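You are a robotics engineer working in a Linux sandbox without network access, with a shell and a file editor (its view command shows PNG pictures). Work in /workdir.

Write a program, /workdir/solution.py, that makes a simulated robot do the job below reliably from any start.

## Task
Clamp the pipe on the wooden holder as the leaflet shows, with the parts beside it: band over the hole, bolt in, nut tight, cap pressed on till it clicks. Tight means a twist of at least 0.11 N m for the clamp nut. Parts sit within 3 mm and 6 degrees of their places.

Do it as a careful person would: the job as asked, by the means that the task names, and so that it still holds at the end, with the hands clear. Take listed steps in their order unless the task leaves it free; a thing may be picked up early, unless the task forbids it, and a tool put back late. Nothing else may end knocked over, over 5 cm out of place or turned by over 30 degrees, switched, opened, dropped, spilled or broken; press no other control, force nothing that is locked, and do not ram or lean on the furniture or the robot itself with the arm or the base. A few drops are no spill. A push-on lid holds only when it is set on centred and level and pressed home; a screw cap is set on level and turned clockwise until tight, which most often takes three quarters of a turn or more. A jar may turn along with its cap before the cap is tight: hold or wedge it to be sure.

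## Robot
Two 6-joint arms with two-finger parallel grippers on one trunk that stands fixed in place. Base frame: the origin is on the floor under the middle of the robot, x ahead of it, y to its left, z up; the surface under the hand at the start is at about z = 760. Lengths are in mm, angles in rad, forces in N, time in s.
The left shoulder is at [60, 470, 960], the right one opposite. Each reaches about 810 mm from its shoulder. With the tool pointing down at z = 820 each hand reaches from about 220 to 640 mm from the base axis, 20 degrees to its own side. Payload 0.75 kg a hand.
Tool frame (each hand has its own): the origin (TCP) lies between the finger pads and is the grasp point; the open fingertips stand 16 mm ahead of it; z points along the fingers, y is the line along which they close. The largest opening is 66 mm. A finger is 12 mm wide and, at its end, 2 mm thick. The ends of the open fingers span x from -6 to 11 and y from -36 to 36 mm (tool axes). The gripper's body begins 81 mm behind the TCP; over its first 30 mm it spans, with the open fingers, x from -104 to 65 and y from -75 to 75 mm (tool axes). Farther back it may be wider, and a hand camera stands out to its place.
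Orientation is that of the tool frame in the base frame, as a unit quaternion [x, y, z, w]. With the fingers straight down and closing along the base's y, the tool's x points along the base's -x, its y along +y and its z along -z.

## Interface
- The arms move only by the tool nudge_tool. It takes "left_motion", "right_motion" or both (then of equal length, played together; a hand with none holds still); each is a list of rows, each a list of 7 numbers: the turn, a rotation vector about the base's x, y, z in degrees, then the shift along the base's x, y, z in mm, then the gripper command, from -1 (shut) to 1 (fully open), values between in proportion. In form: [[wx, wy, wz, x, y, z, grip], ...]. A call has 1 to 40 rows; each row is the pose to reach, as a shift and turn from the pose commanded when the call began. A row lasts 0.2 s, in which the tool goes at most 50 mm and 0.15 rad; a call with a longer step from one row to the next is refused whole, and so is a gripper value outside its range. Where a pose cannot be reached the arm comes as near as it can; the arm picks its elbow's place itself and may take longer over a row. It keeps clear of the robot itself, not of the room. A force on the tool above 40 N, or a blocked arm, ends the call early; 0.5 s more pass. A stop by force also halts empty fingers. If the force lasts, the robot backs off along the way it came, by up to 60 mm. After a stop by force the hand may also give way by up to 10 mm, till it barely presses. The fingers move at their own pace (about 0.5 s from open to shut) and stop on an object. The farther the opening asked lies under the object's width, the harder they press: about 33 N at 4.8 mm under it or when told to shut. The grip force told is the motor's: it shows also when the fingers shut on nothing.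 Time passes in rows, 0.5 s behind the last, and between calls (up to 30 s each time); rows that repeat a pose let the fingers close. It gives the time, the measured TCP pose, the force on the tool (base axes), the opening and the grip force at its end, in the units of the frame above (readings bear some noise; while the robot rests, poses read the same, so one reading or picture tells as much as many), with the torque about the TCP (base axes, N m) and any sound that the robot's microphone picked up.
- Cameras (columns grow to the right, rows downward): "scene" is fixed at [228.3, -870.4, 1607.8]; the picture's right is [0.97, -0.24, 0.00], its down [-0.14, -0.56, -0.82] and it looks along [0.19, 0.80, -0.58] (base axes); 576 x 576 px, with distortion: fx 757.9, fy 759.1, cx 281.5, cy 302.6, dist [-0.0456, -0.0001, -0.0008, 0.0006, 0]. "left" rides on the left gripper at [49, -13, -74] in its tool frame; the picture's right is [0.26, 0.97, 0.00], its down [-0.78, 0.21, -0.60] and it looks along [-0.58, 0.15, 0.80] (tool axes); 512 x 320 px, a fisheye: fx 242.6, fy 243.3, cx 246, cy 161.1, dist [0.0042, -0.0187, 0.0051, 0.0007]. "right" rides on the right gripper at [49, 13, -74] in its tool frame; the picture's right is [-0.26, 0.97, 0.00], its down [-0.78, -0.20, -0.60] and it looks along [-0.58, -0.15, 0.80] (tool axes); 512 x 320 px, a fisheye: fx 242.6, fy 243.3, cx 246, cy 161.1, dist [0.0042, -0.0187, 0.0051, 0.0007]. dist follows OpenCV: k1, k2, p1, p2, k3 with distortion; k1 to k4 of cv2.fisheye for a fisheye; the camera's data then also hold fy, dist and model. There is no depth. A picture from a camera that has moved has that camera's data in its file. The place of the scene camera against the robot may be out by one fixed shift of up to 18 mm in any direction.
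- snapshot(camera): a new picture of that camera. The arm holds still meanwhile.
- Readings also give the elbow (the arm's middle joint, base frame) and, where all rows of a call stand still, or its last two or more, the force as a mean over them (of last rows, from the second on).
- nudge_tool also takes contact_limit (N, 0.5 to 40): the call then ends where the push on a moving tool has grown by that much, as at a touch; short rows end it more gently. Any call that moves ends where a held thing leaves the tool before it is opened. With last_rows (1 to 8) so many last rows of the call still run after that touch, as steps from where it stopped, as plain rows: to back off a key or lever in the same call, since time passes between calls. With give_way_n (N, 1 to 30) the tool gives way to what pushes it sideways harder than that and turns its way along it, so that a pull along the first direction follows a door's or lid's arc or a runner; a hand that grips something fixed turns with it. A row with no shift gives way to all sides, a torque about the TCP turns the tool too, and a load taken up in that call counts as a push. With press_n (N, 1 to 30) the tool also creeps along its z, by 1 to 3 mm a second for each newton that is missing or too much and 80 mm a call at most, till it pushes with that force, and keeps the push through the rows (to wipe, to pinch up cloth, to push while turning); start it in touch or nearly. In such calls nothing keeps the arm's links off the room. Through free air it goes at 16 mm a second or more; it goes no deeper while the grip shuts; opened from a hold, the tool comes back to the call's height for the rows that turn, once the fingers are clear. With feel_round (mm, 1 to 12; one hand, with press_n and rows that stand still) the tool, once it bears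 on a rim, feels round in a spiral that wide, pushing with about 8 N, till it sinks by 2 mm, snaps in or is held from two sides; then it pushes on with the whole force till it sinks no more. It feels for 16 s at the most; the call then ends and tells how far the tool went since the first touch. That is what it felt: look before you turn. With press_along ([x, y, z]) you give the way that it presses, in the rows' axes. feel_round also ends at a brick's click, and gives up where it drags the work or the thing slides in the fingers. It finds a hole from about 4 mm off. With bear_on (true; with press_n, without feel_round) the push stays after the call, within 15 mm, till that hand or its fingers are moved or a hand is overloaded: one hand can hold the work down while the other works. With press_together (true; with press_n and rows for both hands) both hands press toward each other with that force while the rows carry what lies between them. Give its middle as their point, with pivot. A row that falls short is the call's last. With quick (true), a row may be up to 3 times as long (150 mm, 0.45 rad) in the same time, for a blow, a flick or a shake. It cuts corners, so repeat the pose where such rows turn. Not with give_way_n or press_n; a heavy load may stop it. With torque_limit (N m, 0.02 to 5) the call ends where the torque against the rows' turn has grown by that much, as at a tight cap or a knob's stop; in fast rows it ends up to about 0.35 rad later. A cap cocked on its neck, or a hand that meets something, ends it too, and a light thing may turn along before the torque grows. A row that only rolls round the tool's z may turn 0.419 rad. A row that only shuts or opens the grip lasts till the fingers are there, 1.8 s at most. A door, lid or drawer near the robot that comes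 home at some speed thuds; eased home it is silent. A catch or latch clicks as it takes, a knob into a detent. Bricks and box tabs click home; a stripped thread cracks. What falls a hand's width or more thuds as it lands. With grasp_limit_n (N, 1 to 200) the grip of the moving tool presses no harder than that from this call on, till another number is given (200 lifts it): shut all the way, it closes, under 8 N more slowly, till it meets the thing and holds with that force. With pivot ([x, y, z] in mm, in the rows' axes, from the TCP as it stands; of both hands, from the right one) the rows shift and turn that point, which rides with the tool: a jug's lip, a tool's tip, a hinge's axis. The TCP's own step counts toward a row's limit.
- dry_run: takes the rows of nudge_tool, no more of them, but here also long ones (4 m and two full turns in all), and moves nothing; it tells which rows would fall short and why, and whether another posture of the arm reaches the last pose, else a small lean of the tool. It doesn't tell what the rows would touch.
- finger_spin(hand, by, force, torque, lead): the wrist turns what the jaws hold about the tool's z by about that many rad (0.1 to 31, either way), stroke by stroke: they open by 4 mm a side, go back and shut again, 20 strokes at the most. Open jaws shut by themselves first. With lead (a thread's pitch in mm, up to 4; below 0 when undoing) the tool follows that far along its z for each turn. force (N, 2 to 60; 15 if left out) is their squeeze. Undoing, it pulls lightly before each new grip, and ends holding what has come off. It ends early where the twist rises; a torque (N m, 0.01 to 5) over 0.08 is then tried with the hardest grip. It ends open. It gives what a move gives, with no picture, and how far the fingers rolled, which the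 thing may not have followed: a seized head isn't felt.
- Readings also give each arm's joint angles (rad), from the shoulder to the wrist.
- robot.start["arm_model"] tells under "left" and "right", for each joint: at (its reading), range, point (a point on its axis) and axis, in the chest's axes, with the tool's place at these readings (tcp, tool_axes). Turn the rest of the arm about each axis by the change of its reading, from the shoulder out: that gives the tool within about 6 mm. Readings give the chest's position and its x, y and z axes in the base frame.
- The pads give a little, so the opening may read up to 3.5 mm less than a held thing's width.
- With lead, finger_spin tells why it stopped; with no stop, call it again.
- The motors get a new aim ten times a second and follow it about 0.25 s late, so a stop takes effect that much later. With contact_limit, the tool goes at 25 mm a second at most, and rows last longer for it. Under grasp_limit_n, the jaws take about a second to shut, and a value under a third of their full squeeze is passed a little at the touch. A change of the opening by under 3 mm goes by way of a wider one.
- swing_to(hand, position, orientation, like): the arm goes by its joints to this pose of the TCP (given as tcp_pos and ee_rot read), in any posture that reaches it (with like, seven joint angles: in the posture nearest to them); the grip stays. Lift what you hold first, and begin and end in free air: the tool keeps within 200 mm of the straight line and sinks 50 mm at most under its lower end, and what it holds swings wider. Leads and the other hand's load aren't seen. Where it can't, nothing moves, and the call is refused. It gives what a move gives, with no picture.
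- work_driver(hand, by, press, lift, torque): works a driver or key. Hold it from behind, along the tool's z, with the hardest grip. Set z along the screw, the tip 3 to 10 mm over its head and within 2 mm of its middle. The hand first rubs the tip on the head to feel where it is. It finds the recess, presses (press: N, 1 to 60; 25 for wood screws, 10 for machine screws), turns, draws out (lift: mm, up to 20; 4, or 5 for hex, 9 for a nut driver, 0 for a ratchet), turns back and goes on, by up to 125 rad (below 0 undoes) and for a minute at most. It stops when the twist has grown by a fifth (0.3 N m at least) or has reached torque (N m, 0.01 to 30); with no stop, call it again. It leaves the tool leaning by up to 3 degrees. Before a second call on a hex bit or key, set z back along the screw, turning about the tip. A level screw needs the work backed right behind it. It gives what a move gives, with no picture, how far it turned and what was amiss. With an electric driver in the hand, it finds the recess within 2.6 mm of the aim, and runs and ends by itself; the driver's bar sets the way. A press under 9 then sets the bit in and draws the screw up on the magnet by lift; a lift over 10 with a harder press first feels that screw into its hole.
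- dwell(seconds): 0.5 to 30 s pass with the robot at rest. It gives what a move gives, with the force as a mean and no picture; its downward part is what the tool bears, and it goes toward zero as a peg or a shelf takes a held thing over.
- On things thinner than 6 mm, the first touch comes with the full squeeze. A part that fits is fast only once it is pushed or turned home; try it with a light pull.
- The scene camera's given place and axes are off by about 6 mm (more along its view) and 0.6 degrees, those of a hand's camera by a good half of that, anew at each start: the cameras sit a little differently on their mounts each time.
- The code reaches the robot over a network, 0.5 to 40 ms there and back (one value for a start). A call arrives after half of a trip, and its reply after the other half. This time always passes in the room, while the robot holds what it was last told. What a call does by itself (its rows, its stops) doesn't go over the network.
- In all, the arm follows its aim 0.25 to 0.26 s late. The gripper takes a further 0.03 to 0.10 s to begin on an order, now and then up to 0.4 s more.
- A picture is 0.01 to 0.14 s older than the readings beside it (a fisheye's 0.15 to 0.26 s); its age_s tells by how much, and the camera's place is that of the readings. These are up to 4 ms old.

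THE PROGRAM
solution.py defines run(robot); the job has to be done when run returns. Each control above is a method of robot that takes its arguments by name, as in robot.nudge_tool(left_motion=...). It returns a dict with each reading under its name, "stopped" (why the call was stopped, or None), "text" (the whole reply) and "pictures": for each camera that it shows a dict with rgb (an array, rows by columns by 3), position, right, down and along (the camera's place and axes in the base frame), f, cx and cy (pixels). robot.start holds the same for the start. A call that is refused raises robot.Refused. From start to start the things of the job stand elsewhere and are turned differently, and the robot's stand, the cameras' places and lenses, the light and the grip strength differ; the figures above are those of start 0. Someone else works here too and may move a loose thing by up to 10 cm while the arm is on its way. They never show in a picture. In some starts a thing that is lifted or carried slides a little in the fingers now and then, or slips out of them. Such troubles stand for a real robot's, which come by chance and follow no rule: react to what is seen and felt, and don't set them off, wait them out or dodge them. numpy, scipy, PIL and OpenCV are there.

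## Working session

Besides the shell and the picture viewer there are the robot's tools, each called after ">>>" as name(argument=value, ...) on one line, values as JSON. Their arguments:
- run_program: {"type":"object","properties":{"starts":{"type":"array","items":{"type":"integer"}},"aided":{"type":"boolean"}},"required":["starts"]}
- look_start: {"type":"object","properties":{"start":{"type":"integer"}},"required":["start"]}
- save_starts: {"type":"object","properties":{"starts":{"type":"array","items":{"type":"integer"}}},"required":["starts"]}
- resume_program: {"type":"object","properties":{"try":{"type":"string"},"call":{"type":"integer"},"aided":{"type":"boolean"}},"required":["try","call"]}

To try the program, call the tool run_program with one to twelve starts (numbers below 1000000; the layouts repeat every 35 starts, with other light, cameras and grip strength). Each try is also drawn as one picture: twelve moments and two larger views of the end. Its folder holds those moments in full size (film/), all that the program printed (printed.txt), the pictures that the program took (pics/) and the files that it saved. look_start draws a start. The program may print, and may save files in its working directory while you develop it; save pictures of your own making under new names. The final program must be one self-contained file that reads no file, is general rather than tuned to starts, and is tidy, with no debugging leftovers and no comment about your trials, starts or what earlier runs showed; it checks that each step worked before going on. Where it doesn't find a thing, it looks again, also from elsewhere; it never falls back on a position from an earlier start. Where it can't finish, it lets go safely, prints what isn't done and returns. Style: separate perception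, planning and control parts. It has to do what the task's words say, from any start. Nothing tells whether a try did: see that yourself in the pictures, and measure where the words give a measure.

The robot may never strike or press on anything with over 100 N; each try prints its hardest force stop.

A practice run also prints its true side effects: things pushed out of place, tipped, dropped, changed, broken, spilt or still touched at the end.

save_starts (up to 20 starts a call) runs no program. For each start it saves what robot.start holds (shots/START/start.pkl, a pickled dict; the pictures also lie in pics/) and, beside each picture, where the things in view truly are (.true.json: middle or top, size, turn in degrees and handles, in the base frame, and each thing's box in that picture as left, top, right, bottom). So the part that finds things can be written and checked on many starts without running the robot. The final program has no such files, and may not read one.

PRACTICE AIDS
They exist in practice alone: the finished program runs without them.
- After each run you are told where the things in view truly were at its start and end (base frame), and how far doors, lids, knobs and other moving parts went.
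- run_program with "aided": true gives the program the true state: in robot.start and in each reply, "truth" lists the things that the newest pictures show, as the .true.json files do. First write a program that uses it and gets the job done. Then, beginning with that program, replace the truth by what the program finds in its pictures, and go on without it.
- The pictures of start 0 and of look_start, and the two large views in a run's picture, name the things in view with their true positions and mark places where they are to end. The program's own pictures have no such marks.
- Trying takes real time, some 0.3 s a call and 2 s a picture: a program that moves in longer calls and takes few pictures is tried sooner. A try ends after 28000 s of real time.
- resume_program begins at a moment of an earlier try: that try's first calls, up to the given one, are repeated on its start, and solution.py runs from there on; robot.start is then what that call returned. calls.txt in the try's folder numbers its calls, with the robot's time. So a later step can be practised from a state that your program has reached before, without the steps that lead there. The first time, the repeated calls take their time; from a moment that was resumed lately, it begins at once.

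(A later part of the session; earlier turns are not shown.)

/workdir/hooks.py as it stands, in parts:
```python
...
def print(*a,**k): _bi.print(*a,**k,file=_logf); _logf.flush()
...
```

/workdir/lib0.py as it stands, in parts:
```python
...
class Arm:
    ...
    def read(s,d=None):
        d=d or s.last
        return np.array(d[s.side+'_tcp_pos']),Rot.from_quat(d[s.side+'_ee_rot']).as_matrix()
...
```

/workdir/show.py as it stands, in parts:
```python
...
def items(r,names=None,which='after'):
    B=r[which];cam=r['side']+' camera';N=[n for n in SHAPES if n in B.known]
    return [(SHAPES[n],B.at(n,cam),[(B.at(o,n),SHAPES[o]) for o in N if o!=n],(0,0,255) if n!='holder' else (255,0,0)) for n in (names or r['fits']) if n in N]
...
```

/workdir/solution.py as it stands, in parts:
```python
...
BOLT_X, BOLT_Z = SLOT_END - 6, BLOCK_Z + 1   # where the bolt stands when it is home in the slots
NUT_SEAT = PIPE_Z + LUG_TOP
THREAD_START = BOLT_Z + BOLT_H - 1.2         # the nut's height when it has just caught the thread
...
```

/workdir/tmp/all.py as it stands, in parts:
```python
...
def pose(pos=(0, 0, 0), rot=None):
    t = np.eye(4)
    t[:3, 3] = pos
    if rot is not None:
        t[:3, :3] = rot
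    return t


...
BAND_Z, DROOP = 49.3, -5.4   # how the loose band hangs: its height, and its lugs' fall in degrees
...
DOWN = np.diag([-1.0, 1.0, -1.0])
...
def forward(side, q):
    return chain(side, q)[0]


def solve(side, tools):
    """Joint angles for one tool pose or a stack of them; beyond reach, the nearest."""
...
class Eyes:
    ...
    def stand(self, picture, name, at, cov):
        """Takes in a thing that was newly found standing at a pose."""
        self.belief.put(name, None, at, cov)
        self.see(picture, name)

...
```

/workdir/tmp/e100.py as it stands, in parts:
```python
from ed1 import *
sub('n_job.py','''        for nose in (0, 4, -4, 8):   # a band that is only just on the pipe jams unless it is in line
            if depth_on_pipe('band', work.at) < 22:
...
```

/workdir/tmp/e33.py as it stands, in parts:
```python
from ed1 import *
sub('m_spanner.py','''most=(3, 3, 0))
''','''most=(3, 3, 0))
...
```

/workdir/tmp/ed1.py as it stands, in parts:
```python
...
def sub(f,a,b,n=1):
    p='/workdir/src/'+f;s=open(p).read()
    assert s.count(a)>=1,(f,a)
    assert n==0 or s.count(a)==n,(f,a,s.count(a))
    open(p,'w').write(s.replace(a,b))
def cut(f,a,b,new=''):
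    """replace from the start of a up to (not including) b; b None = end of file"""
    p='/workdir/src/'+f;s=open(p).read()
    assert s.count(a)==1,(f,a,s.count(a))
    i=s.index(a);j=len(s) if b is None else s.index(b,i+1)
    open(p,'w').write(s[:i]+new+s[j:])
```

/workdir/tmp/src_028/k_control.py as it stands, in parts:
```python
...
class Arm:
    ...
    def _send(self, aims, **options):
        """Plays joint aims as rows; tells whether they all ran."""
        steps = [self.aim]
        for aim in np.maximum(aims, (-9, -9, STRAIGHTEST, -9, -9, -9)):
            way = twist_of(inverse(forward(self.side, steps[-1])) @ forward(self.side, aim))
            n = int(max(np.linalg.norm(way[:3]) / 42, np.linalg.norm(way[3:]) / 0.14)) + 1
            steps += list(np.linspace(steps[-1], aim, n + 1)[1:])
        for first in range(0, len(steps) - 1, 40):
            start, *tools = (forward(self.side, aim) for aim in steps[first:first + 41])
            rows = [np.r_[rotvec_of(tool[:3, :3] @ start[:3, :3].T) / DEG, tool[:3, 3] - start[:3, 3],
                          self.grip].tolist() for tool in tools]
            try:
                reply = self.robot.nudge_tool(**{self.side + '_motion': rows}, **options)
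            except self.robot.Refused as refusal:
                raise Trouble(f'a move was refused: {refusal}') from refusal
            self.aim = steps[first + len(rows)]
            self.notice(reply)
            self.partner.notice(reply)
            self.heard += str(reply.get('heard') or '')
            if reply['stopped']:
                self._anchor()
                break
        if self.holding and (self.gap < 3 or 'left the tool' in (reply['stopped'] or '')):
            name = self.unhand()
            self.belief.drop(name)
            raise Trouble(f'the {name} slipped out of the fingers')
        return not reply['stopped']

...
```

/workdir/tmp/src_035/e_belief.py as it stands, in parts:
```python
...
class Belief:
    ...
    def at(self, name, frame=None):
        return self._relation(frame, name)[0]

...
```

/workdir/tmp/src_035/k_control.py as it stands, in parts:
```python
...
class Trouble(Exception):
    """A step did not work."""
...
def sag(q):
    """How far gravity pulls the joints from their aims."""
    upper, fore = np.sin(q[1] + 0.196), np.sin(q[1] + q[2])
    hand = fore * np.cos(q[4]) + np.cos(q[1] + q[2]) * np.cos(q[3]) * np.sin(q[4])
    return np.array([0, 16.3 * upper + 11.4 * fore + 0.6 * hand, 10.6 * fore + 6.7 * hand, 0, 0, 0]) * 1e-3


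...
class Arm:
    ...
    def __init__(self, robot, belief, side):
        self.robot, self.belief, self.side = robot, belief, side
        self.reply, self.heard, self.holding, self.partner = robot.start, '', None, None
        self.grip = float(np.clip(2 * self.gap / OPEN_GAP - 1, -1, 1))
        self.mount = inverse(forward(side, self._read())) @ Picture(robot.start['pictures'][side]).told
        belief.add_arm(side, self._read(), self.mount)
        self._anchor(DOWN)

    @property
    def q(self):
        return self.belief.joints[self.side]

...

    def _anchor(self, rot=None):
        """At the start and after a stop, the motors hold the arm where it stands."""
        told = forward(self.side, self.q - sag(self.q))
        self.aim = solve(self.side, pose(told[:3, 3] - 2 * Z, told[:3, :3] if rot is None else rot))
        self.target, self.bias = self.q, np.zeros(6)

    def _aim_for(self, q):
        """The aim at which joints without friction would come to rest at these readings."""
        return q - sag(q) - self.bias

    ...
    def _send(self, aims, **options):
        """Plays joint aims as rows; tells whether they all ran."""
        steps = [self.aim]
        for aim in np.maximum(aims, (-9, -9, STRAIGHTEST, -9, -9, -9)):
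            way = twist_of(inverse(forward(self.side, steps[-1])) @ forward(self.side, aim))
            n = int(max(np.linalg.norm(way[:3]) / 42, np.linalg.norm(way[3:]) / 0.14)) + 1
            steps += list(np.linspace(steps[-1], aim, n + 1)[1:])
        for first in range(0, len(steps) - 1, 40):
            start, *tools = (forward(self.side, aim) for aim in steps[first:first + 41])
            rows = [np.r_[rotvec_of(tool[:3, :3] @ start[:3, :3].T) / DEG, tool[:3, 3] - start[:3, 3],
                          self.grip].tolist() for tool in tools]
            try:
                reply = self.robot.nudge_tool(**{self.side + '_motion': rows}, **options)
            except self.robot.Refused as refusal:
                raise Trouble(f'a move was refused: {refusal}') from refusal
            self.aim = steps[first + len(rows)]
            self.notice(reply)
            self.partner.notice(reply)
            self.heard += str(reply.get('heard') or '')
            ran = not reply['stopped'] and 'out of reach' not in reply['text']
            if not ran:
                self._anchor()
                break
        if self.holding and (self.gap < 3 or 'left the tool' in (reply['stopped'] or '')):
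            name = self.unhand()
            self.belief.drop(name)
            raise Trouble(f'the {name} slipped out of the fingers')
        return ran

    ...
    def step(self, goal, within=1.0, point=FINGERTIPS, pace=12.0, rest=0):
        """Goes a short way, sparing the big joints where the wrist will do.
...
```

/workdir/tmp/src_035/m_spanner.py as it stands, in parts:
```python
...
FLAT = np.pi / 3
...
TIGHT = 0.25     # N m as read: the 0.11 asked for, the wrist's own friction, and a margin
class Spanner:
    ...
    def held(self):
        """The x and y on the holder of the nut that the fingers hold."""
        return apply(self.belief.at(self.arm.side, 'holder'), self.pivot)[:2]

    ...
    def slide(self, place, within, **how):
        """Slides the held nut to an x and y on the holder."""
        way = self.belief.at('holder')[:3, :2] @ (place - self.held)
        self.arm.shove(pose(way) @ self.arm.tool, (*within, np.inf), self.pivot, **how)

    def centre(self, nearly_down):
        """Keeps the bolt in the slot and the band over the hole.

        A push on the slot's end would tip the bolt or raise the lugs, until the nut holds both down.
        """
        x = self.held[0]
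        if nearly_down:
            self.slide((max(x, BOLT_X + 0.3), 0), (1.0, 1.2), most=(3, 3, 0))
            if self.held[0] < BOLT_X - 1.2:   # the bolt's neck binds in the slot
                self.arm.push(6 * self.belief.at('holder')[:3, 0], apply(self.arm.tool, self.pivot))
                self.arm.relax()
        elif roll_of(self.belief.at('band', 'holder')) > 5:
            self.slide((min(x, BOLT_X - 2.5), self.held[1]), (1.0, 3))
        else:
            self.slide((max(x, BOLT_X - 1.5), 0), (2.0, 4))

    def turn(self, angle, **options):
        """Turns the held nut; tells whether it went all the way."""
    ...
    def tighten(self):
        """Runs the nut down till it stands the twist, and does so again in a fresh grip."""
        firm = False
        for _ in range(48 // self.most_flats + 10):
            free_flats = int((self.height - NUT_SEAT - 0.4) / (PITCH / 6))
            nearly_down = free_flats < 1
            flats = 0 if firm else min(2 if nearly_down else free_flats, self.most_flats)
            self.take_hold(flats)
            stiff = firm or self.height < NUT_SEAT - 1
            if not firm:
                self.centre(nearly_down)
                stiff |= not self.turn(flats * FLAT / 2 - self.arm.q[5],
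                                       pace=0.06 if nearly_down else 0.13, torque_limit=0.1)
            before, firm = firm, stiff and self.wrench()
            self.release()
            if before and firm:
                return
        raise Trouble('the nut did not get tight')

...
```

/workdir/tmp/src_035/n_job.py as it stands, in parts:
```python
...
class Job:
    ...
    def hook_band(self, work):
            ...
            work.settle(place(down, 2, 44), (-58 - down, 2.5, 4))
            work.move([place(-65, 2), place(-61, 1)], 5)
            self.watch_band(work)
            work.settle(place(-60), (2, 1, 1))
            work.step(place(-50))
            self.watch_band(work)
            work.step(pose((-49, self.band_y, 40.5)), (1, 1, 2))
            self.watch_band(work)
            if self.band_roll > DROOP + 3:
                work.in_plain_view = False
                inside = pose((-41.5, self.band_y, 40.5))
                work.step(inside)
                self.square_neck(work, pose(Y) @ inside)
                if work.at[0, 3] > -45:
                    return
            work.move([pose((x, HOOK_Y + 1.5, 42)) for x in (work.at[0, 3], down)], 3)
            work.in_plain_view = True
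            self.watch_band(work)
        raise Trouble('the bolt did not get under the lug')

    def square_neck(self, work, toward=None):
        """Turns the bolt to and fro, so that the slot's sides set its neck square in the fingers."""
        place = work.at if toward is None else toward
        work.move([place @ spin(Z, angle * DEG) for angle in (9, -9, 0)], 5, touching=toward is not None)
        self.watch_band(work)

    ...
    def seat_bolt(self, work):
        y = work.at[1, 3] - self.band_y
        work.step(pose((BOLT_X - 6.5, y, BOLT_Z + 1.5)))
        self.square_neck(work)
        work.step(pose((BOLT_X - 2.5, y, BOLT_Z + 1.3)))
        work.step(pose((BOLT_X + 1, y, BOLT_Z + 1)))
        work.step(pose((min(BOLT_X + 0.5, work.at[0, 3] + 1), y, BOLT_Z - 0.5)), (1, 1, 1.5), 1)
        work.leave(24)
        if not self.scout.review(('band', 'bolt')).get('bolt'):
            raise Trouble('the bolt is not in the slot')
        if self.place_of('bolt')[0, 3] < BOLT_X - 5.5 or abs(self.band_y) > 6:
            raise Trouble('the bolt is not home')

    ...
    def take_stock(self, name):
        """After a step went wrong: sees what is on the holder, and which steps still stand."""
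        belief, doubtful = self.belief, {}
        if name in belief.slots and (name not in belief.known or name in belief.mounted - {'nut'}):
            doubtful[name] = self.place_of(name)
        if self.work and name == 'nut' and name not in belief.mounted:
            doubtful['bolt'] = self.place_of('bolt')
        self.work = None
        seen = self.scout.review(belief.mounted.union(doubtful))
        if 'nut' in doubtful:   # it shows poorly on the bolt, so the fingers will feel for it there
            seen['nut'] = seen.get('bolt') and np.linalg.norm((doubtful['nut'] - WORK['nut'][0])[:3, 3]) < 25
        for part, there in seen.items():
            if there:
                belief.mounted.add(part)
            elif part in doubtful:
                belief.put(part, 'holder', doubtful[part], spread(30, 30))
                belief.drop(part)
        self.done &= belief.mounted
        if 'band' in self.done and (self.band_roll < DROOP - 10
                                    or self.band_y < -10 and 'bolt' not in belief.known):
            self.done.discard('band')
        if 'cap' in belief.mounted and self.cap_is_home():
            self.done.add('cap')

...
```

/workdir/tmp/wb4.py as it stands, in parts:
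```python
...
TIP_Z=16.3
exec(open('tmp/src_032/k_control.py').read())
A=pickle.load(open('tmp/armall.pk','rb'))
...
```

```bash
cd /workdir; cat tmp/hk9.py; grep -nE "^(HOOK_BAND|CARRY_BAND|SEAT_BOLT|SQUARE_NECK|FIT_|TAKE_STOCK|Setback)" runs/036_start65/log.txt | head -40; grep -n "DROOP\s*=\|BOLT_Z\s*=\|BOLT_X\s*=\|NUT_SEAT\s*=\|THREAD_START\s*=" src/*.py
```

```text
import glob,re,sys
for f in sorted(glob.glob('runs/%s_*/log.txt'%sys.argv[1])):
    L=open(f).read().split('\n')
    for i in [k for k,l in enumerate(L) if l.startswith('HOOK_BAND')]:
        out=[];band=bolt=None
        def flush():
            global band,bolt
            if band and bolt: out.append(f'[{bolt} {band}]')
            band=bolt=None
        for l in L[i+1:]:
            if re.match(r'(LEAVE|Setback)',l): flush();out.append(last);out.append(l[:5]);break
            m=re.match(r'\s+#\d+ . band \S+ \S+ \S+ \S+ \(([^)]*)\) r(\S+) .*?(?:T t(\d+))?( y\S+)?$',l)
            if m: band='r%.0f/%s'%(float(m[2]),m[3]);continue
            m=re.match(r'\s+#\d+ . bolt \S+ \S+ \S+ \S+ \(([^)]*)\)',l)
            if m: p=[float(x) for x in m[1].split()];bolt='%.0f,%.0f'%(-p[0],p[2]);continue
            m=re.match(r'\s+#\d+ (step|line|settle) (.) (?:\S+ n\d+ q2 \S+ )?\(([^)]*)\)',l)
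            if m: flush();last='dz'+m[3].split()[2];side=m[2]
            if l[:5] in('CARRY','SEAT_'): flush();out.append(l[:2])
        print(f.split('/')[1][1:].replace('_start',':'),side,''.join(out[2:]))
16:FIT_BAND  #33 t80
75:FIT_BOLT  #104 t215
111:HOOK_BAND  #139 t349
135:SQUARE_NECK  #156 t371
141:CARRY_BAND  #159 t378
152:SEAT_BOLT  #167 t390
154:SQUARE_NECK  #168 t392
173:Setback: the bolt is not in the slot.
175:TAKE_STOCK bolt #188 t431
183:FIT_BOLT  #194 t442
350:Setback: no arm can bring the bolt to its place.
352:TAKE_STOCK bolt #548 t1286
360:FIT_BOLT  #554 t1296
408:Setback: no arm can bring the bolt to its place.
410:TAKE_STOCK bolt #623 t1436
418:FIT_BOLT  #629 t1450
605:Setback: no arm can bring the bolt to its place.
src/c_models.py:86:BAND_Z, DROOP = 49.3, -5.4   # how the loose band hangs: its height, and its lugs' fall in degrees
src/c_models.py:127:BOLT_X, BOLT_Z = SLOT_END - 6, BLOCK_Z + 1   # where the bolt stands when it is home in the slots
src/c_models.py:128:NUT_SEAT = PIPE_Z + LUG_TOP
src/c_models.py:129:THREAD_START = BOLT_Z + BOLT_H - 1.2         # the nut's height when it has just caught the thread
```

```bash
cd /workdir; ./py tmp/hk9.py '03[2346]' | cut -c1-200 | head -70
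```

```text
32:152 l [52,37 r0/0][42,39 r7/4]CA[44,41 r9/7][45,40 r8/5]SE[42,41 r10/6]dz1.1LEAVE
32:156 l [48,41 r9/7][41,40 r8/6]CA[43,41 r8/7][43,39 r7/2]SE[40,38 r5/2]dz1.2LEAVE
32:157 l [50,38 r3/3][41,40 r8/5]CA[42,42 r10/9][43,40 r7/4]SE[41,41 r6/5]dz0.3LEAVE
32:158 l [50,42 r8/7][42,39 r5/4]CA[42,42 r9/8][42,40 r6/4]SE[42,40 r6/5]dz0.3LEAVE
32:159 r [49,40 r2/4][41,40 r6/6]CA[40,40 r7/5][41,40 r4/5]SE[40,40 r5/5]dz1.2LEAVE
32:161 l [50,38 r2/1][43,40 r5/3]CA[44,42 r7/6][44,40 r4/3]SE[43,39 r6/1]dz1.7LEAVE
32:162 l [49,40 r6/5][41,39 r4/3]CA[41,42 r10/8][41,39 r7/3]SE[39,40 r7/5]dz0.3LEAVE
32:163 l [51,38 r2/1][42,40 r8/5]CA[44,41 r8/5][45,39 r5/2]SE[42,39 r6/4]dz1.1LEAVE
32:164 l [52,39 r5/3][47,39 r5/2][66,42 r-5/5][63,29 r-2/5][54,30 r-3/6][51,40 r8/4][43,36 r1/2]CA[45,41 r9/7][44,39 r8/5]SE[42,38 r8/6]dz0.7LEAVE
32:165 l [50,38 r1/1][41,40 r8/5]CA[43,42 r10/7][43,38 r4/1]SE[39,38 r4/1]dz1.7LEAVE
33:128 l [50,31 r-5/5][48,41 r8/4][40,39 r5/3]CA[41,40 r7/4][40,40 r6/3]SE[39,41 r8/5]dz0.8LEAVE
33:37 r [50,30 r-5/5][49,39 r3/2][39,43 r12/8]CA[37,41 r8/7][38,39 r3/0][39,41 r6/4][40,39 r3/1]SE[39,40 r4/3]dz1.5LEAVE
33:40 r [51,31 r-6/5][49,44 r8/9][40,41 r5/6]CA[40,40 r4/4][39,38 r-1/0][38,38 r-0/0]SE[39,38 r-0/0]dz0.7LEAVE
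33:41 r [50,30 r-7/5][50,40 r-0/4][41,41 r8/8]CA[40,42 r12/10][40,41 r10/6][40,38 r7/2][40,41 r9/6][40,40 r9/5]SE[41,39 r7/2]dz1.0LEAVE
33:50 l [52,32 r-5/5][50,42 r6/7][43,41 r9/5]CA[44,40 r8/5]SE[45,40 r6/4]dz1.4LEAVE
33:54 r [52,31 r-5/5][50,39 r2/2][41,40 r2/3]CA[40,40 r3/4][40,40 r3/3]SE[40,40 r2/3]dz1.0LEAVE
33:58 l [49,30 r-5/5][52,36 r1/1][42,40 r5/3]CA[43,41 r8/5][43,40 r6/3]SE[41,40 r5/3]dz1.1LEAVE
33:59 l [50,32 r-4/5][49,40 r6/5][42,41 r8/6]CA[45,42 r19/6][46,42 r5/5][45,42 r6/6][46,40 r2/2]SE[41,41 r5/5]dz1.3LEAVE
33:67 l [51,30 r-5/5][48,40 r5/5][40,39 r5/4]CA[41,42 r11/7][40,39 r6/3]SE[40,39 r4/3]dz0.6LEAVE
33:75 r [52,31 r-6/5][48,41 r3/5][42,41 r4/6]CA[40,42 r9/7][41,39 r2/1]SE[40,40 r4/5]dz0.5LEAVE
34:128 l [49,31 r-4/5][50,41 r8/5][42,39 r4/3]CA[43,42 r10/7][43,38 r3/1][43,39 r4/1]SE[39,40 r6/4]dz1.2LEAVE
34:163 l [53,30 r-4/5][50,38 r5/4][40,41 r11/8]CA[42,42 r10/8][43,39 r5/5][42,41 r8/7][43,41 r8/6][42,40 r6/4]SE[39,40 r6/5]dz0.2LEAVE
34:37 r [52,31 r-5/5][50,39 r4/3][42,40 r5/4]CA[40,41 r6/5][40,41 r6/4][41,41 r6/4][43,39 r2/1][43,39 r1/1]SE[42,39 r2/1]dz3.0LEAVE
34:40 r [51,30 r-6/5][48,40 r5/6][41,40 r4/5]CA[41,41 r5/5][40,40 r3/4]SE[41,40 r3/4]dz0.7LEAVE
34:41 r [51,30 r-4/5][48,42 r7/7][42,40 r5/4]CA[41,41 r8/7][40,38 r-0/1][40,38 r0/2]SE[40,37 r-2/0]dz0.8LEAVE
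34:50 l [50,33 r-5/5][50,38 r2/2][46,44 r12/10][65,45 r7/7][65,46 r10/7][61,31 r8/7][48,34 r2/1][48,43 r12/12][46,43 r12/12][66,43 r-4/5][66,42 r-4/5][61,31 r-5/5][50,32 r-4/5][50,40 r4/4][42,41 r7/5]
34:54 r [51,31 r-6/5][49,39 r3/4][42,40 r4/4]CA[41,39 r3/4][41,40 r4/5]SE[41,41 r5/6]dz0.8LEAVE
34:58 l [50,31 r-4/5][47,44 r14/10][40,42 r10/7]CA[41,42 r10/6][40,40 r5/1]SE[39,39 r4/2]dz0.8LEAVE
34:59 l [50,30 r-6/5][50,39 r2/3][42,38 r1/0]CA[44,41 r7/5][44,40 r4/1]SE[42,40 r4/2]dz1.8LEAVE
34:75 r [53,31 r-6/5][50,39 r-2/1][42,40 r1/3]CA[41,41 r3/4][41,39 r1/1]SE[40,39 r1/2]dz1.4LEAVE
36:61 l [52,30 r-4/5][50,39 r3/4][41,43 r8/11]CA[42,42 r11/9][43,40 r8/4]SE[40,40 r8/6]dz0.2LEAVE
36:62 l [50,30 r-4/5][48,42 r7/7][40,40 r7/5]CA[41,41 r10/7][40,40 r8/4]SE[42,40 r8/5]dz-0.6LEAVE
36:63 l [51,31 r-5/5][49,43 r9/8][43,40 r5/3]CA[45,42 r10/7][46,39 r3/1]SE[40,39 r3/1]dz1.4LEAVE
36:64 l [52,28 r-2/5][49,41 r10/8][41,39 r8/5]CA[42,40 r11/7][42,41 r11/8][42,39 r8/5]SE[41,40 r9/7]dz2.1LEAVE
36:65 l [53,30 r-6/5][54,40 r0/1][44,41 r-5/5]CA[47,42 r-6/5][49,40 r-5/5]SE[47,40 r-5/5]dz4.0LEAVE
36:66 r [50,30 r-6/5][48,40 r4/6][42,39 r5/4]CA[40,42 r9/7][40,41 r7/4][41,41 r7/4][42,40 r5/3]SE[42,39 r2/1]dz0.9LEAVE
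36:69 l [50,31 r-5/5][50,39 r2/3][41,40 r7/4]CA[42,40 r9/6][42,40 r8/5]SE[41,40 r8/6]dz0.5LEAVE
36:70 l [52,28 r-8/5][50,40 r3/5][42,40 r-0/5]CA[45,42 r15/7][47,41 r5/7][46,40 r1/4][47,38 r-1/1]SE[43,38 r-2/1]dz0.6LEAVE
36:73 l [50,31 r-6/5][49,40 r4/5][42,39 r2/4]CA[44,42 r7/8][44,40 r4/4]SE[42,39 r2/3]dz1.3LEAVE
36:74 l [50,32 r-4/5][49,39 r4/3][42,39 r4/3]CA[42,41 r9/7][42,40 r8/5][42,41 r7/6][42,39 r6/4]SE[40,42 r9/8]dz0.5LEAVE
```

```bash
cd /workdir; cat tmp/nx1.py; ./py tmp/nx1.py '03[46]' | cut -c1-220 | head -40; sed -n 1,60p tmp/ae3.py
```

```text
import glob,re,sys
for f in sorted(glob.glob('runs/%s_*/log.txt'%sys.argv[1])):
    L=open(f).read().split('\n');on=False;out=[];r=0;side='?'
    for l in L:
        if l.startswith('TIGHTEN'): on=True
        if l.startswith(('TRUE_UP','Setback')):
            if on: out.append('|')
            on=False
        if not on: continue
        m=re.match(r'\s+#\d+ . band \S+ \S+ \S+ \S+ \(([^)]*)\) r(\S+)',l)
        if m: r=float(m[2])
        m=re.match(r'\s+#\d+ (.) nut \S+ \S+ \S+ \S+ \(([^)]*)\)',l)
        if m: p=[float(x) for x in m[2].split()];side=m[1];out.append('%.0f%s '%(-p[0]-34,'^'*(r>5)))
        m=re.match(r'\s+#\d+ roll (\S+) False',l)
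        if m: out.append('S%.0f:'%p[2])
        if ' push ' in l: out.append('P')
    print(f.split('/')[1][1:].replace('_start',':'),side,''.join(out))
34:128 l 1 1 1 0 1 1 2 1 2 1 1 -0 S58:-0 0 |
34:163 l 1 1 0 2 1 1 2 1 1 1 1 0 S58:0 0 |
34:37 l 3 4 3 4 4 2 3 3 4 4 3 2 4 3 4 4 2 4 3 3 3 3 4 3 2 5 2 4 2 4 1 1 0 0 PS57:0 1 |
34:40 r 1 1 2 3 2 3 4 4 4 3 4 4 5 2 2 4 4 3 4 2 3 5 3 3 3 3 4 3 4 3 3 2 -0 0 S57:0 1 |
34:41 r 1 0 0 0 1 1 0 S58:1 1 |
34:50 l 0 0 1 2 4 1 1 1 1 1 1 0 PS58:-0 0 |
34:54 r 2 1 1 2 2 2 2 1 1 2 2 2 3 3 3 3 1 0 1 0 0 0 1 1 1 0 1 1 0 0 1 2 0 0 S57:0 0 |
34:58 l 4 3 2 1 2 1 1 1 S60:6 11 7 4 PS58:1 0 |
34:59 l 2 1 2 3 4 3 1 0 S57:0 -0 |
34:75 r 2 2 3 3 4 2 3 3 3 3 2 3 2 2 1 2 1 2 1 1 1 1 1 1 1 2 2 2 1 2 1 1 1 0 S57:1 0 |
36:61 l 0 1 1 2 3 3 2 S58:0 0 |
36:62 l 2 2 2 2 2 3 4 S57:0 0 |
36:63 l 0 1 2 2 2 4 2 S58:0 -0 |
36:64 l 1 0 0 2 3 4 4 PS57:-0 0 |
36:65 ? 
36:66 l 2^ S65:8^ 12 2 1 1 1 S61:3 4 S60:12 12 |P9 S58:4 6 S58:2 2 P1 P1 0 |
36:69 l -0 0 2 2 3 2 3 S58:0 0 |
36:70 l 4 2 0 0 0 1 0 S58:-1 1 |
36:73 l 1 1 2 3 4 2 2 S57:0 0 |
36:74 l 0 0 0 1 1 2 1 S57:0 0 |
import sys,pickle,numpy as np
np.set_printoptions(precision=1,suppress=True,linewidth=200)
exec(open('/workdir/tmp/solution_035_good.py').read())
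A=pickle.load(open('/workdir/tmp/ae2.pkl','rb'))
def sim(mode,both=True,share=1.0,dz=2.0,sp=3.0,sE=3e-3,jit=3e-3,sb=2e-3,qp=0.1,qb=0.3e-3,qE=0.0,sw=2e-3,sB=3.5e-3):
    out=[]
    for run,D in A.items():
        for side,ev in D.items():
            stops=0
            for e in ev:
                if e['kind']!='move':
                    stops+=e['kind']!='start'
                    if e['kind']=='other' and not both: continue
                    st=e['kind']=='start'
                    t=forward(side,e['q']-(1 if st else share)*sag(e['q']));cmd=pose(t[:3,3]-(2 if st else dz)*Z,DOWN if st else t[:3,:3])
                    if st or mode!='kf': bias=np.zeros(6)
                    P=np.diag(np.r_[[1. if st else sp]*3,[1e-4 if st else sE]*2,0,sb,sb]**2);continue
                w=e['row'];cmd=pose(cmd[:3,3]+w[3:6],turn(w[:3]*DEG)@cmd[:3,:3])
                if not e['free']: continue
                aim=solve(side,cmd);lead=aim+e['sag']+bias-e['q'];dq=e['q']-e['q0'];p=e['play']
                long=e['what'] in('go','line')
                driven=BIG*(np.abs(dq)>0.004)*((np.abs(e['share'])>0.85) if long else 1)
                sgn=np.sign(e['share'] if long else dq)
                inn=np.where(driven,lead-sgn*p,np.where(BIG,lead-np.clip(lead,-p,p),lead));inn[5]=0
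                out.append(np.r_[inn[:5],driven[:3],e['nut'],stops>0,long])
                if mode=='old':
                    if long:
                        short=driven*np.clip(inn,-.006,.006)
                    elif e['what']=='gap': short=np.clip(-2*BIG*dq,-.012,.012)*(np.abs(dq)>.0035)
                    else: short=np.zeros(6)
                    a,b=(chain(side,aim-s*short)[1][3] for s in(.15,0));cmd=pose(a-b)@cmd
                    if e['what']!='roll': bias=bias-0.2*WRIST*np.clip(lead,-.008,.008)
                elif mode=='kf':
                    H=np.c_[e['H'],np.eye(6)[:,3:5]][:5];use=np.r_[(driven+(inn!=0))[:3]>0,True,True]
                    R=np.diag(np.r_[sB,sB,sB,sw,sw]**2)+jit**2*H[:,3:5]@H[:,3:5].T
                    H=H[use];R=R[np.ix_(use,use)];v=-inn[:5][use];S=H@P@H.T+R
                    m=v@np.linalg.solve(S,v)/len(v)
                    if m>2: S=H@P@H.T+R*m/2
                    K=P@H.T@np.linalg.inv(S);x=K@v;P=P-K@H@P+np.diag(np.r_[[qp]*3,qE,qE,0,qb,qb]**2)
                    cmd=pose(cmd[:3,3]+x[:3],cmd[:3,:3]@turn(x[3:6]));bias[3:5]+=x[6:]
    return np.array(out)
def show(name,o):
    s=name.ljust(24)
    for nut,stop in((1,0),(1,1),(0,0),(0,1)):
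        k=o[(o[:,8]==nut)&(o[:,9]==stop)&(o[:,10]==0)]
        s+='| '+' '.join('%4.1f'%(1000*np.sqrt(np.mean(k[:,j]**2))) for j in range(5))+' '
    k=o[o[:,10]==1];s+='| long '+' '.join('%4.1f'%(1000*np.sqrt(np.mean(k[k[:,5+j]>0,j]**2))) for j in range(3))
    print(s,flush=True)
if __name__=='__main__':
    print('nut,nostop | nut,stop | other,nostop | other,stop')
    show('none',sim('none',False));show('old',sim('old',False));show('old both',sim('old'));show('old both .87',sim('old',share=.87,dz=.8));show('none both .87',sim('none',share=.87,dz=.8));show('kf',sim('kf',share=.87,dz=.8))
```

```bash
cd /workdir; cat src/m_scout.py; grep -n "def \|^class " src/f_eyes.py src/e_belief.py
```

```text
# ======================================================================================
# Control: moving the cameras to find things
# ======================================================================================

ON_HOLDER = {'band': 0.28, 'bolt': 0.2, 'nut': 0.21, 'cap': 0.28}   # the least support of a part there


def nearest_first(point, handicap=lambda side: 0):
    return sorted(SIDES, key=lambda side: np.linalg.norm(SHOULDERS[side] - point) + handicap(side))


class Scout:
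    """Finds the things of the job, and finds them again when they are gone."""

    def __init__(self, hands):
        self.hands, self.belief, self.eyes = hands, hands.belief, hands.eyes
        self.shunned = {name: [] for name in LOOSE}   # places that proved wrong

    def on_holder(self, *point):
        return apply(self.belief.at('holder'), point)

    def picture_of(self, point, distance, sides=None, slant=0.0, **way):
        """A picture of a point from the nearer arm, the other one being out of the way."""
        hands = self.hands
        for side in sides or nearest_first(point):
            hands.planner.booked = {s: [] for s in SIDES}
            hands.park(other_side(side))
            if hands.view(side, point, distance, bearing=easy_bearing(side, point) + slant, **way):
                return self.eyes.picture(side)
        return None

    def find_holder(self):
        pictures = [self.eyes.picture(side, self.hands.robot.start['pictures'][side]) for side in SIDES]
        further = (self.picture_of(np.array([x, y, TABLE_Z]), 330, slant=slant, dip=50, over=170)
                   for x, slant in ((500, 0), (540, 25), (460, -25)) for y in (120, -20, 260))
        for picture in filter(None, itertools.chain(pictures, further)):
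            self.eyes.find_holder(picture)
            if 'holder' in self.belief.known:
                self.eyes.find_leaflet(picture)
                if self.confirm_holder():
                    return
        raise Lost('the holder was not found')

    def confirm_holder(self):
        """Looks at the holder from several sides, which also tells the errors of both arms."""
        belief, seen = self.belief, 0
        for side, slants in (('left', (20, -30)), ('right', (25, -15))):
            for slant, dip in zip(slants, (50, 38)):
                picture = self.picture_of(self.on_holder(-20, -20, 40), 210, [side], slant, dip=dip, over=90)
                seen += bool(picture and self.eyes.see(picture, 'holder', 0.3))
                if picture and 'leaflet' in belief.known:
                    self.eyes.see(picture, 'leaflet', 0.38)
                elif picture:
                    self.eyes.find_leaflet(picture)
        if seen < 2:
            belief.drop('holder')
            belief.drop('leaflet')
        return seen >= 2

    def find_leaflet(self):
        for y, slant in ((60, 0), (0, -15), (120, 15)):
            if 'leaflet' not in self.belief.known:
                picture = self.picture_of(self.on_holder(130, y, 70), 370, None, slant, dip=28, over=150)
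                if picture:
                    self.eyes.find_leaflet(picture)

    def sweep(self, survey, views):
        """Takes pictures until each open place of a survey is in so many of them."""
        points = survey.open_places()
        for _ in range(4 * views):
            lack = np.maximum(views - survey.views_of(points), 0)
            if (lack > 0).mean() < 0.06 and lack.max(initial=0) < views:
                return
            near = np.linalg.norm(points[:, None] - points, axis=2) < 130
            weights = near[(near @ lack ** 2).argmax()] * lack
            target = weights @ points / weights.sum()
            slant = (0, 30, -30)[len(survey.pictures) % 3]
            sides = nearest_first(target, lambda side: 3000 * survey.glare(side))
            picture = self.picture_of(target, 215, sides, slant, dip=62, over=100)
            if picture:
                self.eyes.see(picture, 'holder', 0.33)
                survey.add(picture)
            else:
                points = points[np.linalg.norm(points - target, axis=1) > 60]

    def rounds(self, near=None):
        """Surveys round a place, of the board, and of the whole table, each with ever more views.

        With each come the number of views and the worth that a find needs in it.
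        """
        regions = [((self.on_holder(-30, -95, 0), (190, 290)), ((2, 0.52), (3, 0.47), (5, 0.4)))]
        if near is not None:
            regions[:0] = [((near, (140, 140)), ((2, 0.52), (3, 0.48))),
                           ((self.on_holder(-13, 20, 0), (70, 150), True), ((3, 0.52),))]
        for region, demands in regions:
            survey = Survey(self.belief, *region)
            for views, least in demands:
                self.sweep(survey, views)
                yield survey, views, least

    def pick_out(self, survey, names, views, least):
        """Takes in the standing parts that a survey shows well enough; of look-alikes, the surest first."""
        def find(name):
            return survey.find(name, ways=slice(0, 1), count=2 * views)

        found = {name: find(name) for name in names if name not in self.belief.known}
        while found:
            name = max(found, key=lambda name: found[name][0])
            worth, at = found.pop(name)
            if worth < least:
                return
            self.eyes.on_table(name, at, 4, 8)
            for other, (worth, there) in found.items():
                if worth > least and np.linalg.norm(there[:2, 3] - at[:2, 3]) < 35:
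                    found[other] = find(other)

    def look_round(self):
        self.find_holder()
        self.find_leaflet()
        for survey, views, least in self.rounds():
            for group in (('band',), ('cap',), ('socket', 'bolt', 'nut')):
                self.pick_out(survey, group, views, least)
            if self.belief.known.issuperset(LOOSE):
                break
        self.hands.chooser.bare = survey.bare_wood()

    def inspect(self, name, newly_found=False):
        """Looks closely at a part, from more sides while in doubt; tells how surely it is there, 1 being sure."""
        belief, eyes, shares, votes = self.belief, self.eyes, [], 0.0
        wanted = {'bolt': 3, 'nut': 2, 'cap': 3 if newly_found else 1}.get(name, 1)
        for slant, order in ((0, 1), (40, 1), (-40, 1), (0, -1)):
            point = belief.at(name)[:3, 3] + 6 * Z
            picture = self.picture_of(point, 145, nearest_first(point)[::order], slant, dip=50, over=45)
            if picture is None:
                continue
            if name == 'nut' and belief.at(name)[2, 2] > 0.9:
                eyes.find_flats(picture)
            sure = self.hands.sure(name)
            shares.append(eyes.see(picture, name, FAINT * sure) / sure)
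            if shares.count(0) > 1:
                return 0.0
            if name == 'cap' and newly_found and shares[-1]:
                votes += eyes.mouth_vote(picture)
            if len(shares) >= wanted and max(shares) > 1 and min(shares) > CLEAR:
                break
        if votes < 0:
            belief.reframe('cap', pose(CAP_SIDE * Z) @ spin(Y, np.pi))
        return max(shares, default=1) if all(share > CLEAR for share in shares) else np.mean(sorted(shares)[-3:])

    def shun(self, name):
        """What was taken for a part is something else."""
        self.shunned[name].append(self.belief.at(name)[:2, 3])
        self.belief.drop(name)

    def locate(self, name):
        """Makes sure of a loose part's place. The longer it is searched for, the fainter it may show."""
        belief, tried, doubtful = self.belief, [], [(0.0, None)]

        def is_sure(newly_found):
            share = self.inspect(name, newly_found)
            if share < 1:
                doubtful.append((share, belief.at(name, 'holder')))
                belief.drop(name)
            return share >= 1

        if name in belief.known and is_sure(False):
            return
        near = belief.at(name)[:3, 3] if name in belief.slots else None
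        for number, (survey, views, least) in enumerate(self.rounds(near)):
            for _ in range(2):
                worth, at = survey.find(name, self.shunned[name] + tried, count=2 * views)
                if worth < least - 0.06:
                    break
                tried.append(at[:2, 3])
                self.eyes.on_table(name, at, 4, 8)
                if is_sure(True):
                    return
            share, place = max(doubtful, key=lambda find: find[0])
            if share > 0.85 - 0.07 * number:
                self.eyes.on_table(name, belief.at('holder') @ place, 2, 4)
                return
        self.shunned[name] = []
        raise Lost(f'the {name} was not found')

    def review(self, names):
        """Looks at the holder from several sides; tells for each part whether it is on it."""
        supports, bolt_xs = {name: [] for name in ON_HOLDER if name in names}, []
        for slant in (0, 35, -35) if names else ():
            picture = self.picture_of(self.on_holder(-25, -25, 55), 160, None, slant, dip=55, over=70)
            if picture and self.eyes.see(picture, 'holder'):
                for name, found in supports.items():
                    found.append(self.eyes.find_mounted([picture], name))
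                if 'bolt' in names:
                    bolt_xs.append(self.belief.at('bolt', 'holder')[0, 3])
        if bolt_xs:
            self.eyes.bolt_in_slot(np.median(bolt_xs))
        return {name: np.median(found) > ON_HOLDER[name] for name, found in supports.items() if found}
src/f_eyes.py:7:class Eyes:
src/f_eyes.py:10:    def __init__(self, robot, belief, arms):
src/f_eyes.py:15:    def picture(self, side, data=None):
src/f_eyes.py:26:    def gauge_mount(self, picture, arm):
src/f_eyes.py:39:    def in_the_way(self, picture, name):
src/f_eyes.py:46:    def fit(self, picture, name, slack=0.0):
src/f_eyes.py:52:    def see(self, picture, name, least=0.25, slack=0.0):
src/f_eyes.py:63:    def see_held(self, pictures, name, in_plain_view=True):
src/f_eyes.py:72:    def follow_swing(self, pictures, name):
src/f_eyes.py:82:    def allow_swing(self, name):
src/f_eyes.py:87:    def centre_in_fingers(self, name):
src/f_eyes.py:96:    def read_neck(self, picture):
src/f_eyes.py:102:    def mouth_vote(self, picture):
src/f_eyes.py:112:    def discover(self, picture, name, guesses, cov, least):
src/f_eyes.py:120:    def stand(self, picture, name, at, cov):
src/f_eyes.py:125:    def find_holder(self, picture):
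src/f_eyes.py:131:    def find_leaflet(self, picture):
src/f_eyes.py:138:    def on_table(self, name, at, shift, degrees):
src/f_eyes.py:144:    def find_flats(self, picture):
src/f_eyes.py:157:    def band_on_pipe(self, y, roll):
src/f_eyes.py:161:    def bolt_in_slot(self, x):
src/f_eyes.py:167:    def nut_on_bolt(self, height, yaw):
src/f_eyes.py:172:    def best_place(self, pictures, name, places, shifts, costs=0.0):
src/f_eyes.py:182:    def confirm(self, pictures, name):
src/f_eyes.py:185:    def find_band_on_pipe(self, pictures):
src/f_eyes.py:197:    def find_bolt_in_slot(self, pictures):
src/f_eyes.py:205:    def find_nut_on_bolt(self, pictures, heights=np.linspace(NUT_SEAT, THREAD_START, 6), cost_of_shift=0.04):
src/f_eyes.py:214:    def find_cap_on_pipe(self, pictures):
src/f_eyes.py:219:    def find_mounted(self, pictures, name):
src/f_eyes.py:225:def hanging(y, roll):
src/f_eyes.py:229:def upright(at):
src/f_eyes.py:233:def roll_of(band):
src/f_eyes.py:241:def neck_scores(picture, at):
src/e_belief.py:12:class Belief:
src/e_belief.py:15:    def __init__(self):
src/e_belief.py:20:    def add_arm(self, side, q, mount):
src/e_belief.py:26:    def put(self, name, parent, value, cov):
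src/e_belief.py:37:    def loosen(self, name, cov):
src/e_belief.py:40:    def drop(self, name):
src/e_belief.py:45:    def reframe(self, name, change):
src/e_belief.py:52:    def moved(self, side, q):
src/e_belief.py:61:    def _trace(self, name):
src/e_belief.py:74:    def _relation(self, frame, name):
src/e_belief.py:78:    def at(self, name, frame=None):
src/e_belief.py:81:    def doubt(self, name, frame=None):
src/e_belief.py:86:    def hang(self, name, parent):
src/e_belief.py:94:    def learn(self, frame, name, at, info, pull=np.zeros(6)):
src/e_belief.py:108:    def joints_for(self, side, tools):
src/e_belief.py:113:    def tool_at(self, side, q):
```

```bash
cd /workdir; ./py -c "
exec(open('solution.py').read());print(NUT_SEAT,THREAD_START,BOLT_X,BOLT_Z)"; ./py tmp/nx1.py '03[0-6]' | grep -oE "^[0-9:]+|S[0-9]+|\|" | tr '\n' ' ' | sed 's/ \([0-9]*:[0-9]*\)/\n\1/g' | awk '{$1="";print}' | sort | uniq -c | sort -rn; grep -n "roll .* False" runs/036_start66/log.txt runs/034_start58/log.txt | cut -c1-170
```

```text
57.0 66.8 -33.8 38.0
     27  S57 |
     15  S58 |
      3  |
      2  | | | |
      2 
      1  | | |
      1  | |
      1  | S59 | S57 |
      1  | S57 |
      1  S65 S61 S60 | S58 S58 |
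      1  S65 S58 |
      1  S61 S61 S57 S57 | S57 |
      1  S61 S60 S57 |
      1  S61 S57 |
      1  S60 S58 |
      1  S57 | S57 |
runs/036_start66/log.txt:222:  #223 roll 179 False q5 1.323 lag -0 M -0.09 gap 13.7 tip(-46.8 -10.7 65.7) F(-2 4 -1)
runs/036_start66/log.txt:290:  #300 roll 181 False q5 0.791 lag -0 M -0.06 gap 13.3 tip(-37.8 -4.5 59.1) F(2 -2 1)
runs/036_start66/log.txt:329:  #346 roll 199 False q5 1.237 lag -0 M -0.09 gap 13.4 tip(-45.6 -3.1 62.6) F(3 -5 -0)
runs/036_start66/log.txt:409:  #467 roll 119 False q5 0.632 lag -0 M -0.04 gap 13.4 tip(-37.8 0.6 60.0) F(4 -6 -0)
runs/036_start66/log.txt:448:  #505 roll 113 False q5 0.878 lag -0 M -0.07 gap 13.4 tip(-37.7 -4.0 60.5) F(-2 3 0)
runs/034_start58/log.txt:301:  #320 roll 180 False q5 0.817 lag -0 M -0.04 gap 13.8 tip(-38.1 -9.0 62.4) F(4 -4 0)
runs/034_start58/log.txt:365:  #398 roll 152 False q5 -0.077 lag -0 M -0.18 gap 13.4 tip(-33.4 4.7 62.2) F(-3 1 -1)
```

```bash
cd /workdir/tmp; cat > e37.py <<'EOF'
from ed1 import *
sub('n_job.py',"            if self.band_roll > DROOP + 3:\n","            if self.band_roll > DROOP + 3 and work.at[0, 3] > -53.5:\n")
sub('n_job.py',"                if work.at[0, 3] > -45:\n","                if work.at[0, 3] > -45 and self.bears_lug(work):\n")
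sub('n_job.py','''    def square_neck(self, work, toward=None):''','''    def bears_lug(self, work):
        """A raised bolt whose head is under the lower lug lifts it; one between the lugs does not."""
        return work.at[2, 3] < BOLT_Z + 1 or self.band_roll > DROOP + 2.5

    def square_neck(self, work, toward=None):''')
sub('n_job.py','''        y = work.at[1, 3] - self.band_y
        work.step(pose((BOLT_X - 6.5, y, BOLT_Z + 1.5)))
        self.square_neck(work)
''','''        y, borne = work.at[1, 3] - self.band_y, self.bears_lug(work)
        work.step(pose((BOLT_X - 6.5, y, BOLT_Z + 1.5)))
        self.square_neck(work)
        if not (borne or self.bears_lug(work)):
            self.belief.mounted.discard('bolt')
            raise Trouble("the bolt's head is not under the lug")
''')
sub('n_job.py','''        for part, there in seen.items():
''','''        if name == 'bolt' and name in belief.mounted:   # the same holds for a bolt that was left in the slot
            seen['bolt'] = seen.get('band')
        for part, there in seen.items():
''')
sub('m_spanner.py',"self.slide((min(x, BOLT_X - 2.5), self.held[1]), (1.0, 3))","self.slide((np.clip(x, BOLT_X - 4.5, BOLT_X - 2.5), self.held[1]), (1.0, 3))")
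sub('m_spanner.py','''                stiff |= not self.turn(flats * FLAT / 2 - self.arm.q[5],
                                       pace=0.06 if nearly_down else 0.13, torque_limit=0.1)
''','''                stiff |= not self.turn(flats * FLAT / 2 - self.arm.q[5], pace=0.06 if nearly_down else 0.13,
                                       torque_limit=0.1 if free_flats < flats + 3 else TIGHT)
''')
sub('k_control.py','''        self._anchor(DOWN)
''','''        self._anchor(pose(forward(side, self.q - sag(self.q))[:3, 3] - 2 * Z, DOWN))
''')
cut('k_control.py','''    def _anchor(self, rot=None):''','''    def _aim_for(self, q):''','''    def _anchor(self, told):
        self.aim, self.target, self.bias = solve(self.side, told), self.q, np.zeros(6)

    def halted(self):
        """After a stop of either arm, the motors hold both where they stand."""
        self._anchor(pose(-0.8 * Z) @ forward(self.side, self.q - 0.87 * sag(self.q)))

''')
sub('k_control.py','''                self._anchor()
                break
''','''                self.halted()
                self.partner.halted()
                break
''')
EOF
python3 e37.py; cd ..; grep -n "_anchor\|halted" src/*.py; sed -n 36,46p src/e_belief.py; sed -n 1,200p tmp/ae2.py | head -70
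```

```text
src/k_control.py:50:        self._anchor(pose(forward(side, self.q - sag(self.q))[:3, 3] - 2 * Z, DOWN))
src/k_control.py:82:    def _anchor(self, told):
src/k_control.py:85:    def halted(self):
src/k_control.py:87:        self._anchor(pose(-0.8 * Z) @ forward(self.side, self.q - 0.87 * sag(self.q)))
src/k_control.py:118:                self.halted()
src/k_control.py:119:                self.partner.halted()

    def loosen(self, name, cov):
        self.cov[self.slots[name], self.slots[name]] += cov

    def drop(self, name):
        """The thing is gone from its place, which is kept only as a hint where to search."""
        self.known.discard(name)
        self.mounted.discard(name)

    def reframe(self, name, change):
        """Moves a thing's own frame within the thing."""
import sys,pickle,glob,numpy as np
np.set_printoptions(precision=1,suppress=True,linewidth=200)
exec(open('/workdir/tmp/solution_035_good.py').read())
def calls(run):
    out=[]
    with open('/workdir/runs/'+run+'/calls.stream','rb') as f:
        while True:
            try: out.append(pickle.load(f))
            except EOFError: return out
def prep(run):
    C=calls(run);L={e['n']:e for e in pickle.load(open(f'/workdir/tmp/arm_{run}.pkl','rb'))};D={}
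    for side in SIDES:
        q=joints_of(side,C[0][2]);ev=[dict(kind='start',q=q)]
        for i,(k,kw,r,t) in enumerate(C):
            if k!='nudge_tool' or i not in L: continue
            mine=side+'_motion' in kw;q0=q;q=L[i]['q'] if mine else joints_of(side,r)
            if r['stopped'] or not L[i]['ran']: ev.append(dict(kind='own' if mine else 'other',q=q,n=i))
            elif mine:
                w=L[i]['where'];gap=r[side+'_finger_gap'];rows=np.array(kw[side+'_motion'])
                what='go' if 'go' in w else 'roll' if w[-1]=='roll' else 'gap' if w[-1]=='set_gap' else 'settle' if 'settle' in w else 'line' if 'line' in w else 'x'
                free=what=='go' or (what in('roll','gap','settle','line') and not L[i]['holding'] and gap>18 and rows[-1,6]>-0.99) or (what=='settle' and 'carry_band' not in w) or 'lift' in w
                ev.append(dict(kind='move',rows=rows,q0=q0,q=q,n=i,what=what,free=free,nut='tighten' in w))
        D[side]=ev
    return D
if __name__=='__main__':
    runs=[f.split('arm_')[1][:-4] for f in sorted(glob.glob('/workdir/tmp/arm_0*.pkl'))]
    A={r:prep(r) for r in runs}
    # direction in which each joint was last driven, from the rows
    for r,D in A.items():
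        for side,ev in D.items():
            for e in ev:
                if e['kind']!='move':
                    t=forward(side,e['q']-0.87*sag(e['q']));cmd=pose(t[:3,3],DOWN if e['kind']=='start' else t[:3,:3]);continue
                T=np.array([cmd]+[pose(cmd[:3,3]+w[3:6],turn(w[:3]*DEG)@cmd[:3,:3]) for w in e['rows']]);cmd=T[-1]
                a=solve(side,T);pos=e['q0']-sag(e['q0']);p=play(e['q'])
                for x in a[1:]: pos=np.clip(pos,x-p,x+p)
                e['share']=(a[-1]-pos)/p;e['row']=e.pop('rows')[-1];e['sag']=sag(e['q']);e['play']=p
                tool,_,m=chain(side,a[-1]);J=np.vstack([m[:3]-skew(tool[:3,3])@m[3:],tool[:3,:3].T@m[3:]]);e['H']=np.linalg.inv(J)
    pickle.dump(A,open('/workdir/tmp/ae2.pkl','wb'));print(runs)
```

```bash
cd /workdir; grep -c "the bolt is not in the slot" runs/0[23]*/log.txt runs/035*/printed.txt | grep -v ":0"; for f in $(grep -l "the bolt is not in the slot" runs/0[23]*/log.txt); do echo == $f; grep -B9 -A12 -m1 "the bolt is not in the slot" $f | grep -E "bolt|review" | cut -c1-140; done
```

```text
runs/036_start65/log.txt:1
== runs/036_start65/log.txt
  #183 l bolt ok 0.23 n57 d0.2/0 (-40.5 0.4 37.9) t0 y0 E(-0.2 0.2 -4.1) T t10 y-177
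  #185 l bolt ok 0.20 n52 d0.5/1 (-36.7 0.7 38.2) t1 y0 E(3.7 0.3 -3.8) T t10 y-177
  #187 l bolt ok 0.23 n49 d1.4/1 (-35.7 1.2 38.0) t1 y-0 E(4.7 1.1 -4.0) T t10 y-177
  #187 review {'band': np.True_, 'bolt': np.False_}
Setback: the bolt is not in the slot.
TAKE_STOCK bolt #188 t431
  #190 l bolt ok 0.22 n57 d0.3/0 (-40.4 0.4 38.1) t0 y0 E(-0.1 0.1 -3.9) T t10 y-177
  #192 l bolt ok 0.22 n52 d0.5/1 (-36.3 0.7 38.1) t1 y0 E(4.1 0.3 -3.9) T t10 y-177
  #194 l bolt ok 0.23 n49 d1.2/1 (-35.8 1.2 38.1) t1 y-0 E(4.7 1.0 -3.9) T t10 y-177
  #194 review {'band': np.True_, 'bolt': np.False_}
LOCATE bolt #194 t442
  #207 find bolt 0.44 ('(-122 119 0)', 'T', '(-40 0 57)') n6
```

```bash
cd /workdir/tmp; cat > e38.py <<'EOF'
from ed1 import *
sub('k_control.py','''            ran = not reply['stopped'] and 'out of reach' not in reply['text']
            if not ran:
                self.halted()
                self.partner.halted()
                break
''','''            if reply['stopped']:
                self.partner.halted()
            ran = not reply['stopped'] and 'out of reach' not in reply['text']
            if not ran:
                self.halted()
                break
''')
EOF
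python3 e38.py; cd ..; python3 build.py; python3 lint.py | grep -v "unknown attribute"; python3 build.py hooks.py; cat drops.json
```

```text
unused globals ['run']
unused methods []
unused attrs []
lines 2954 longest 119
{}
```

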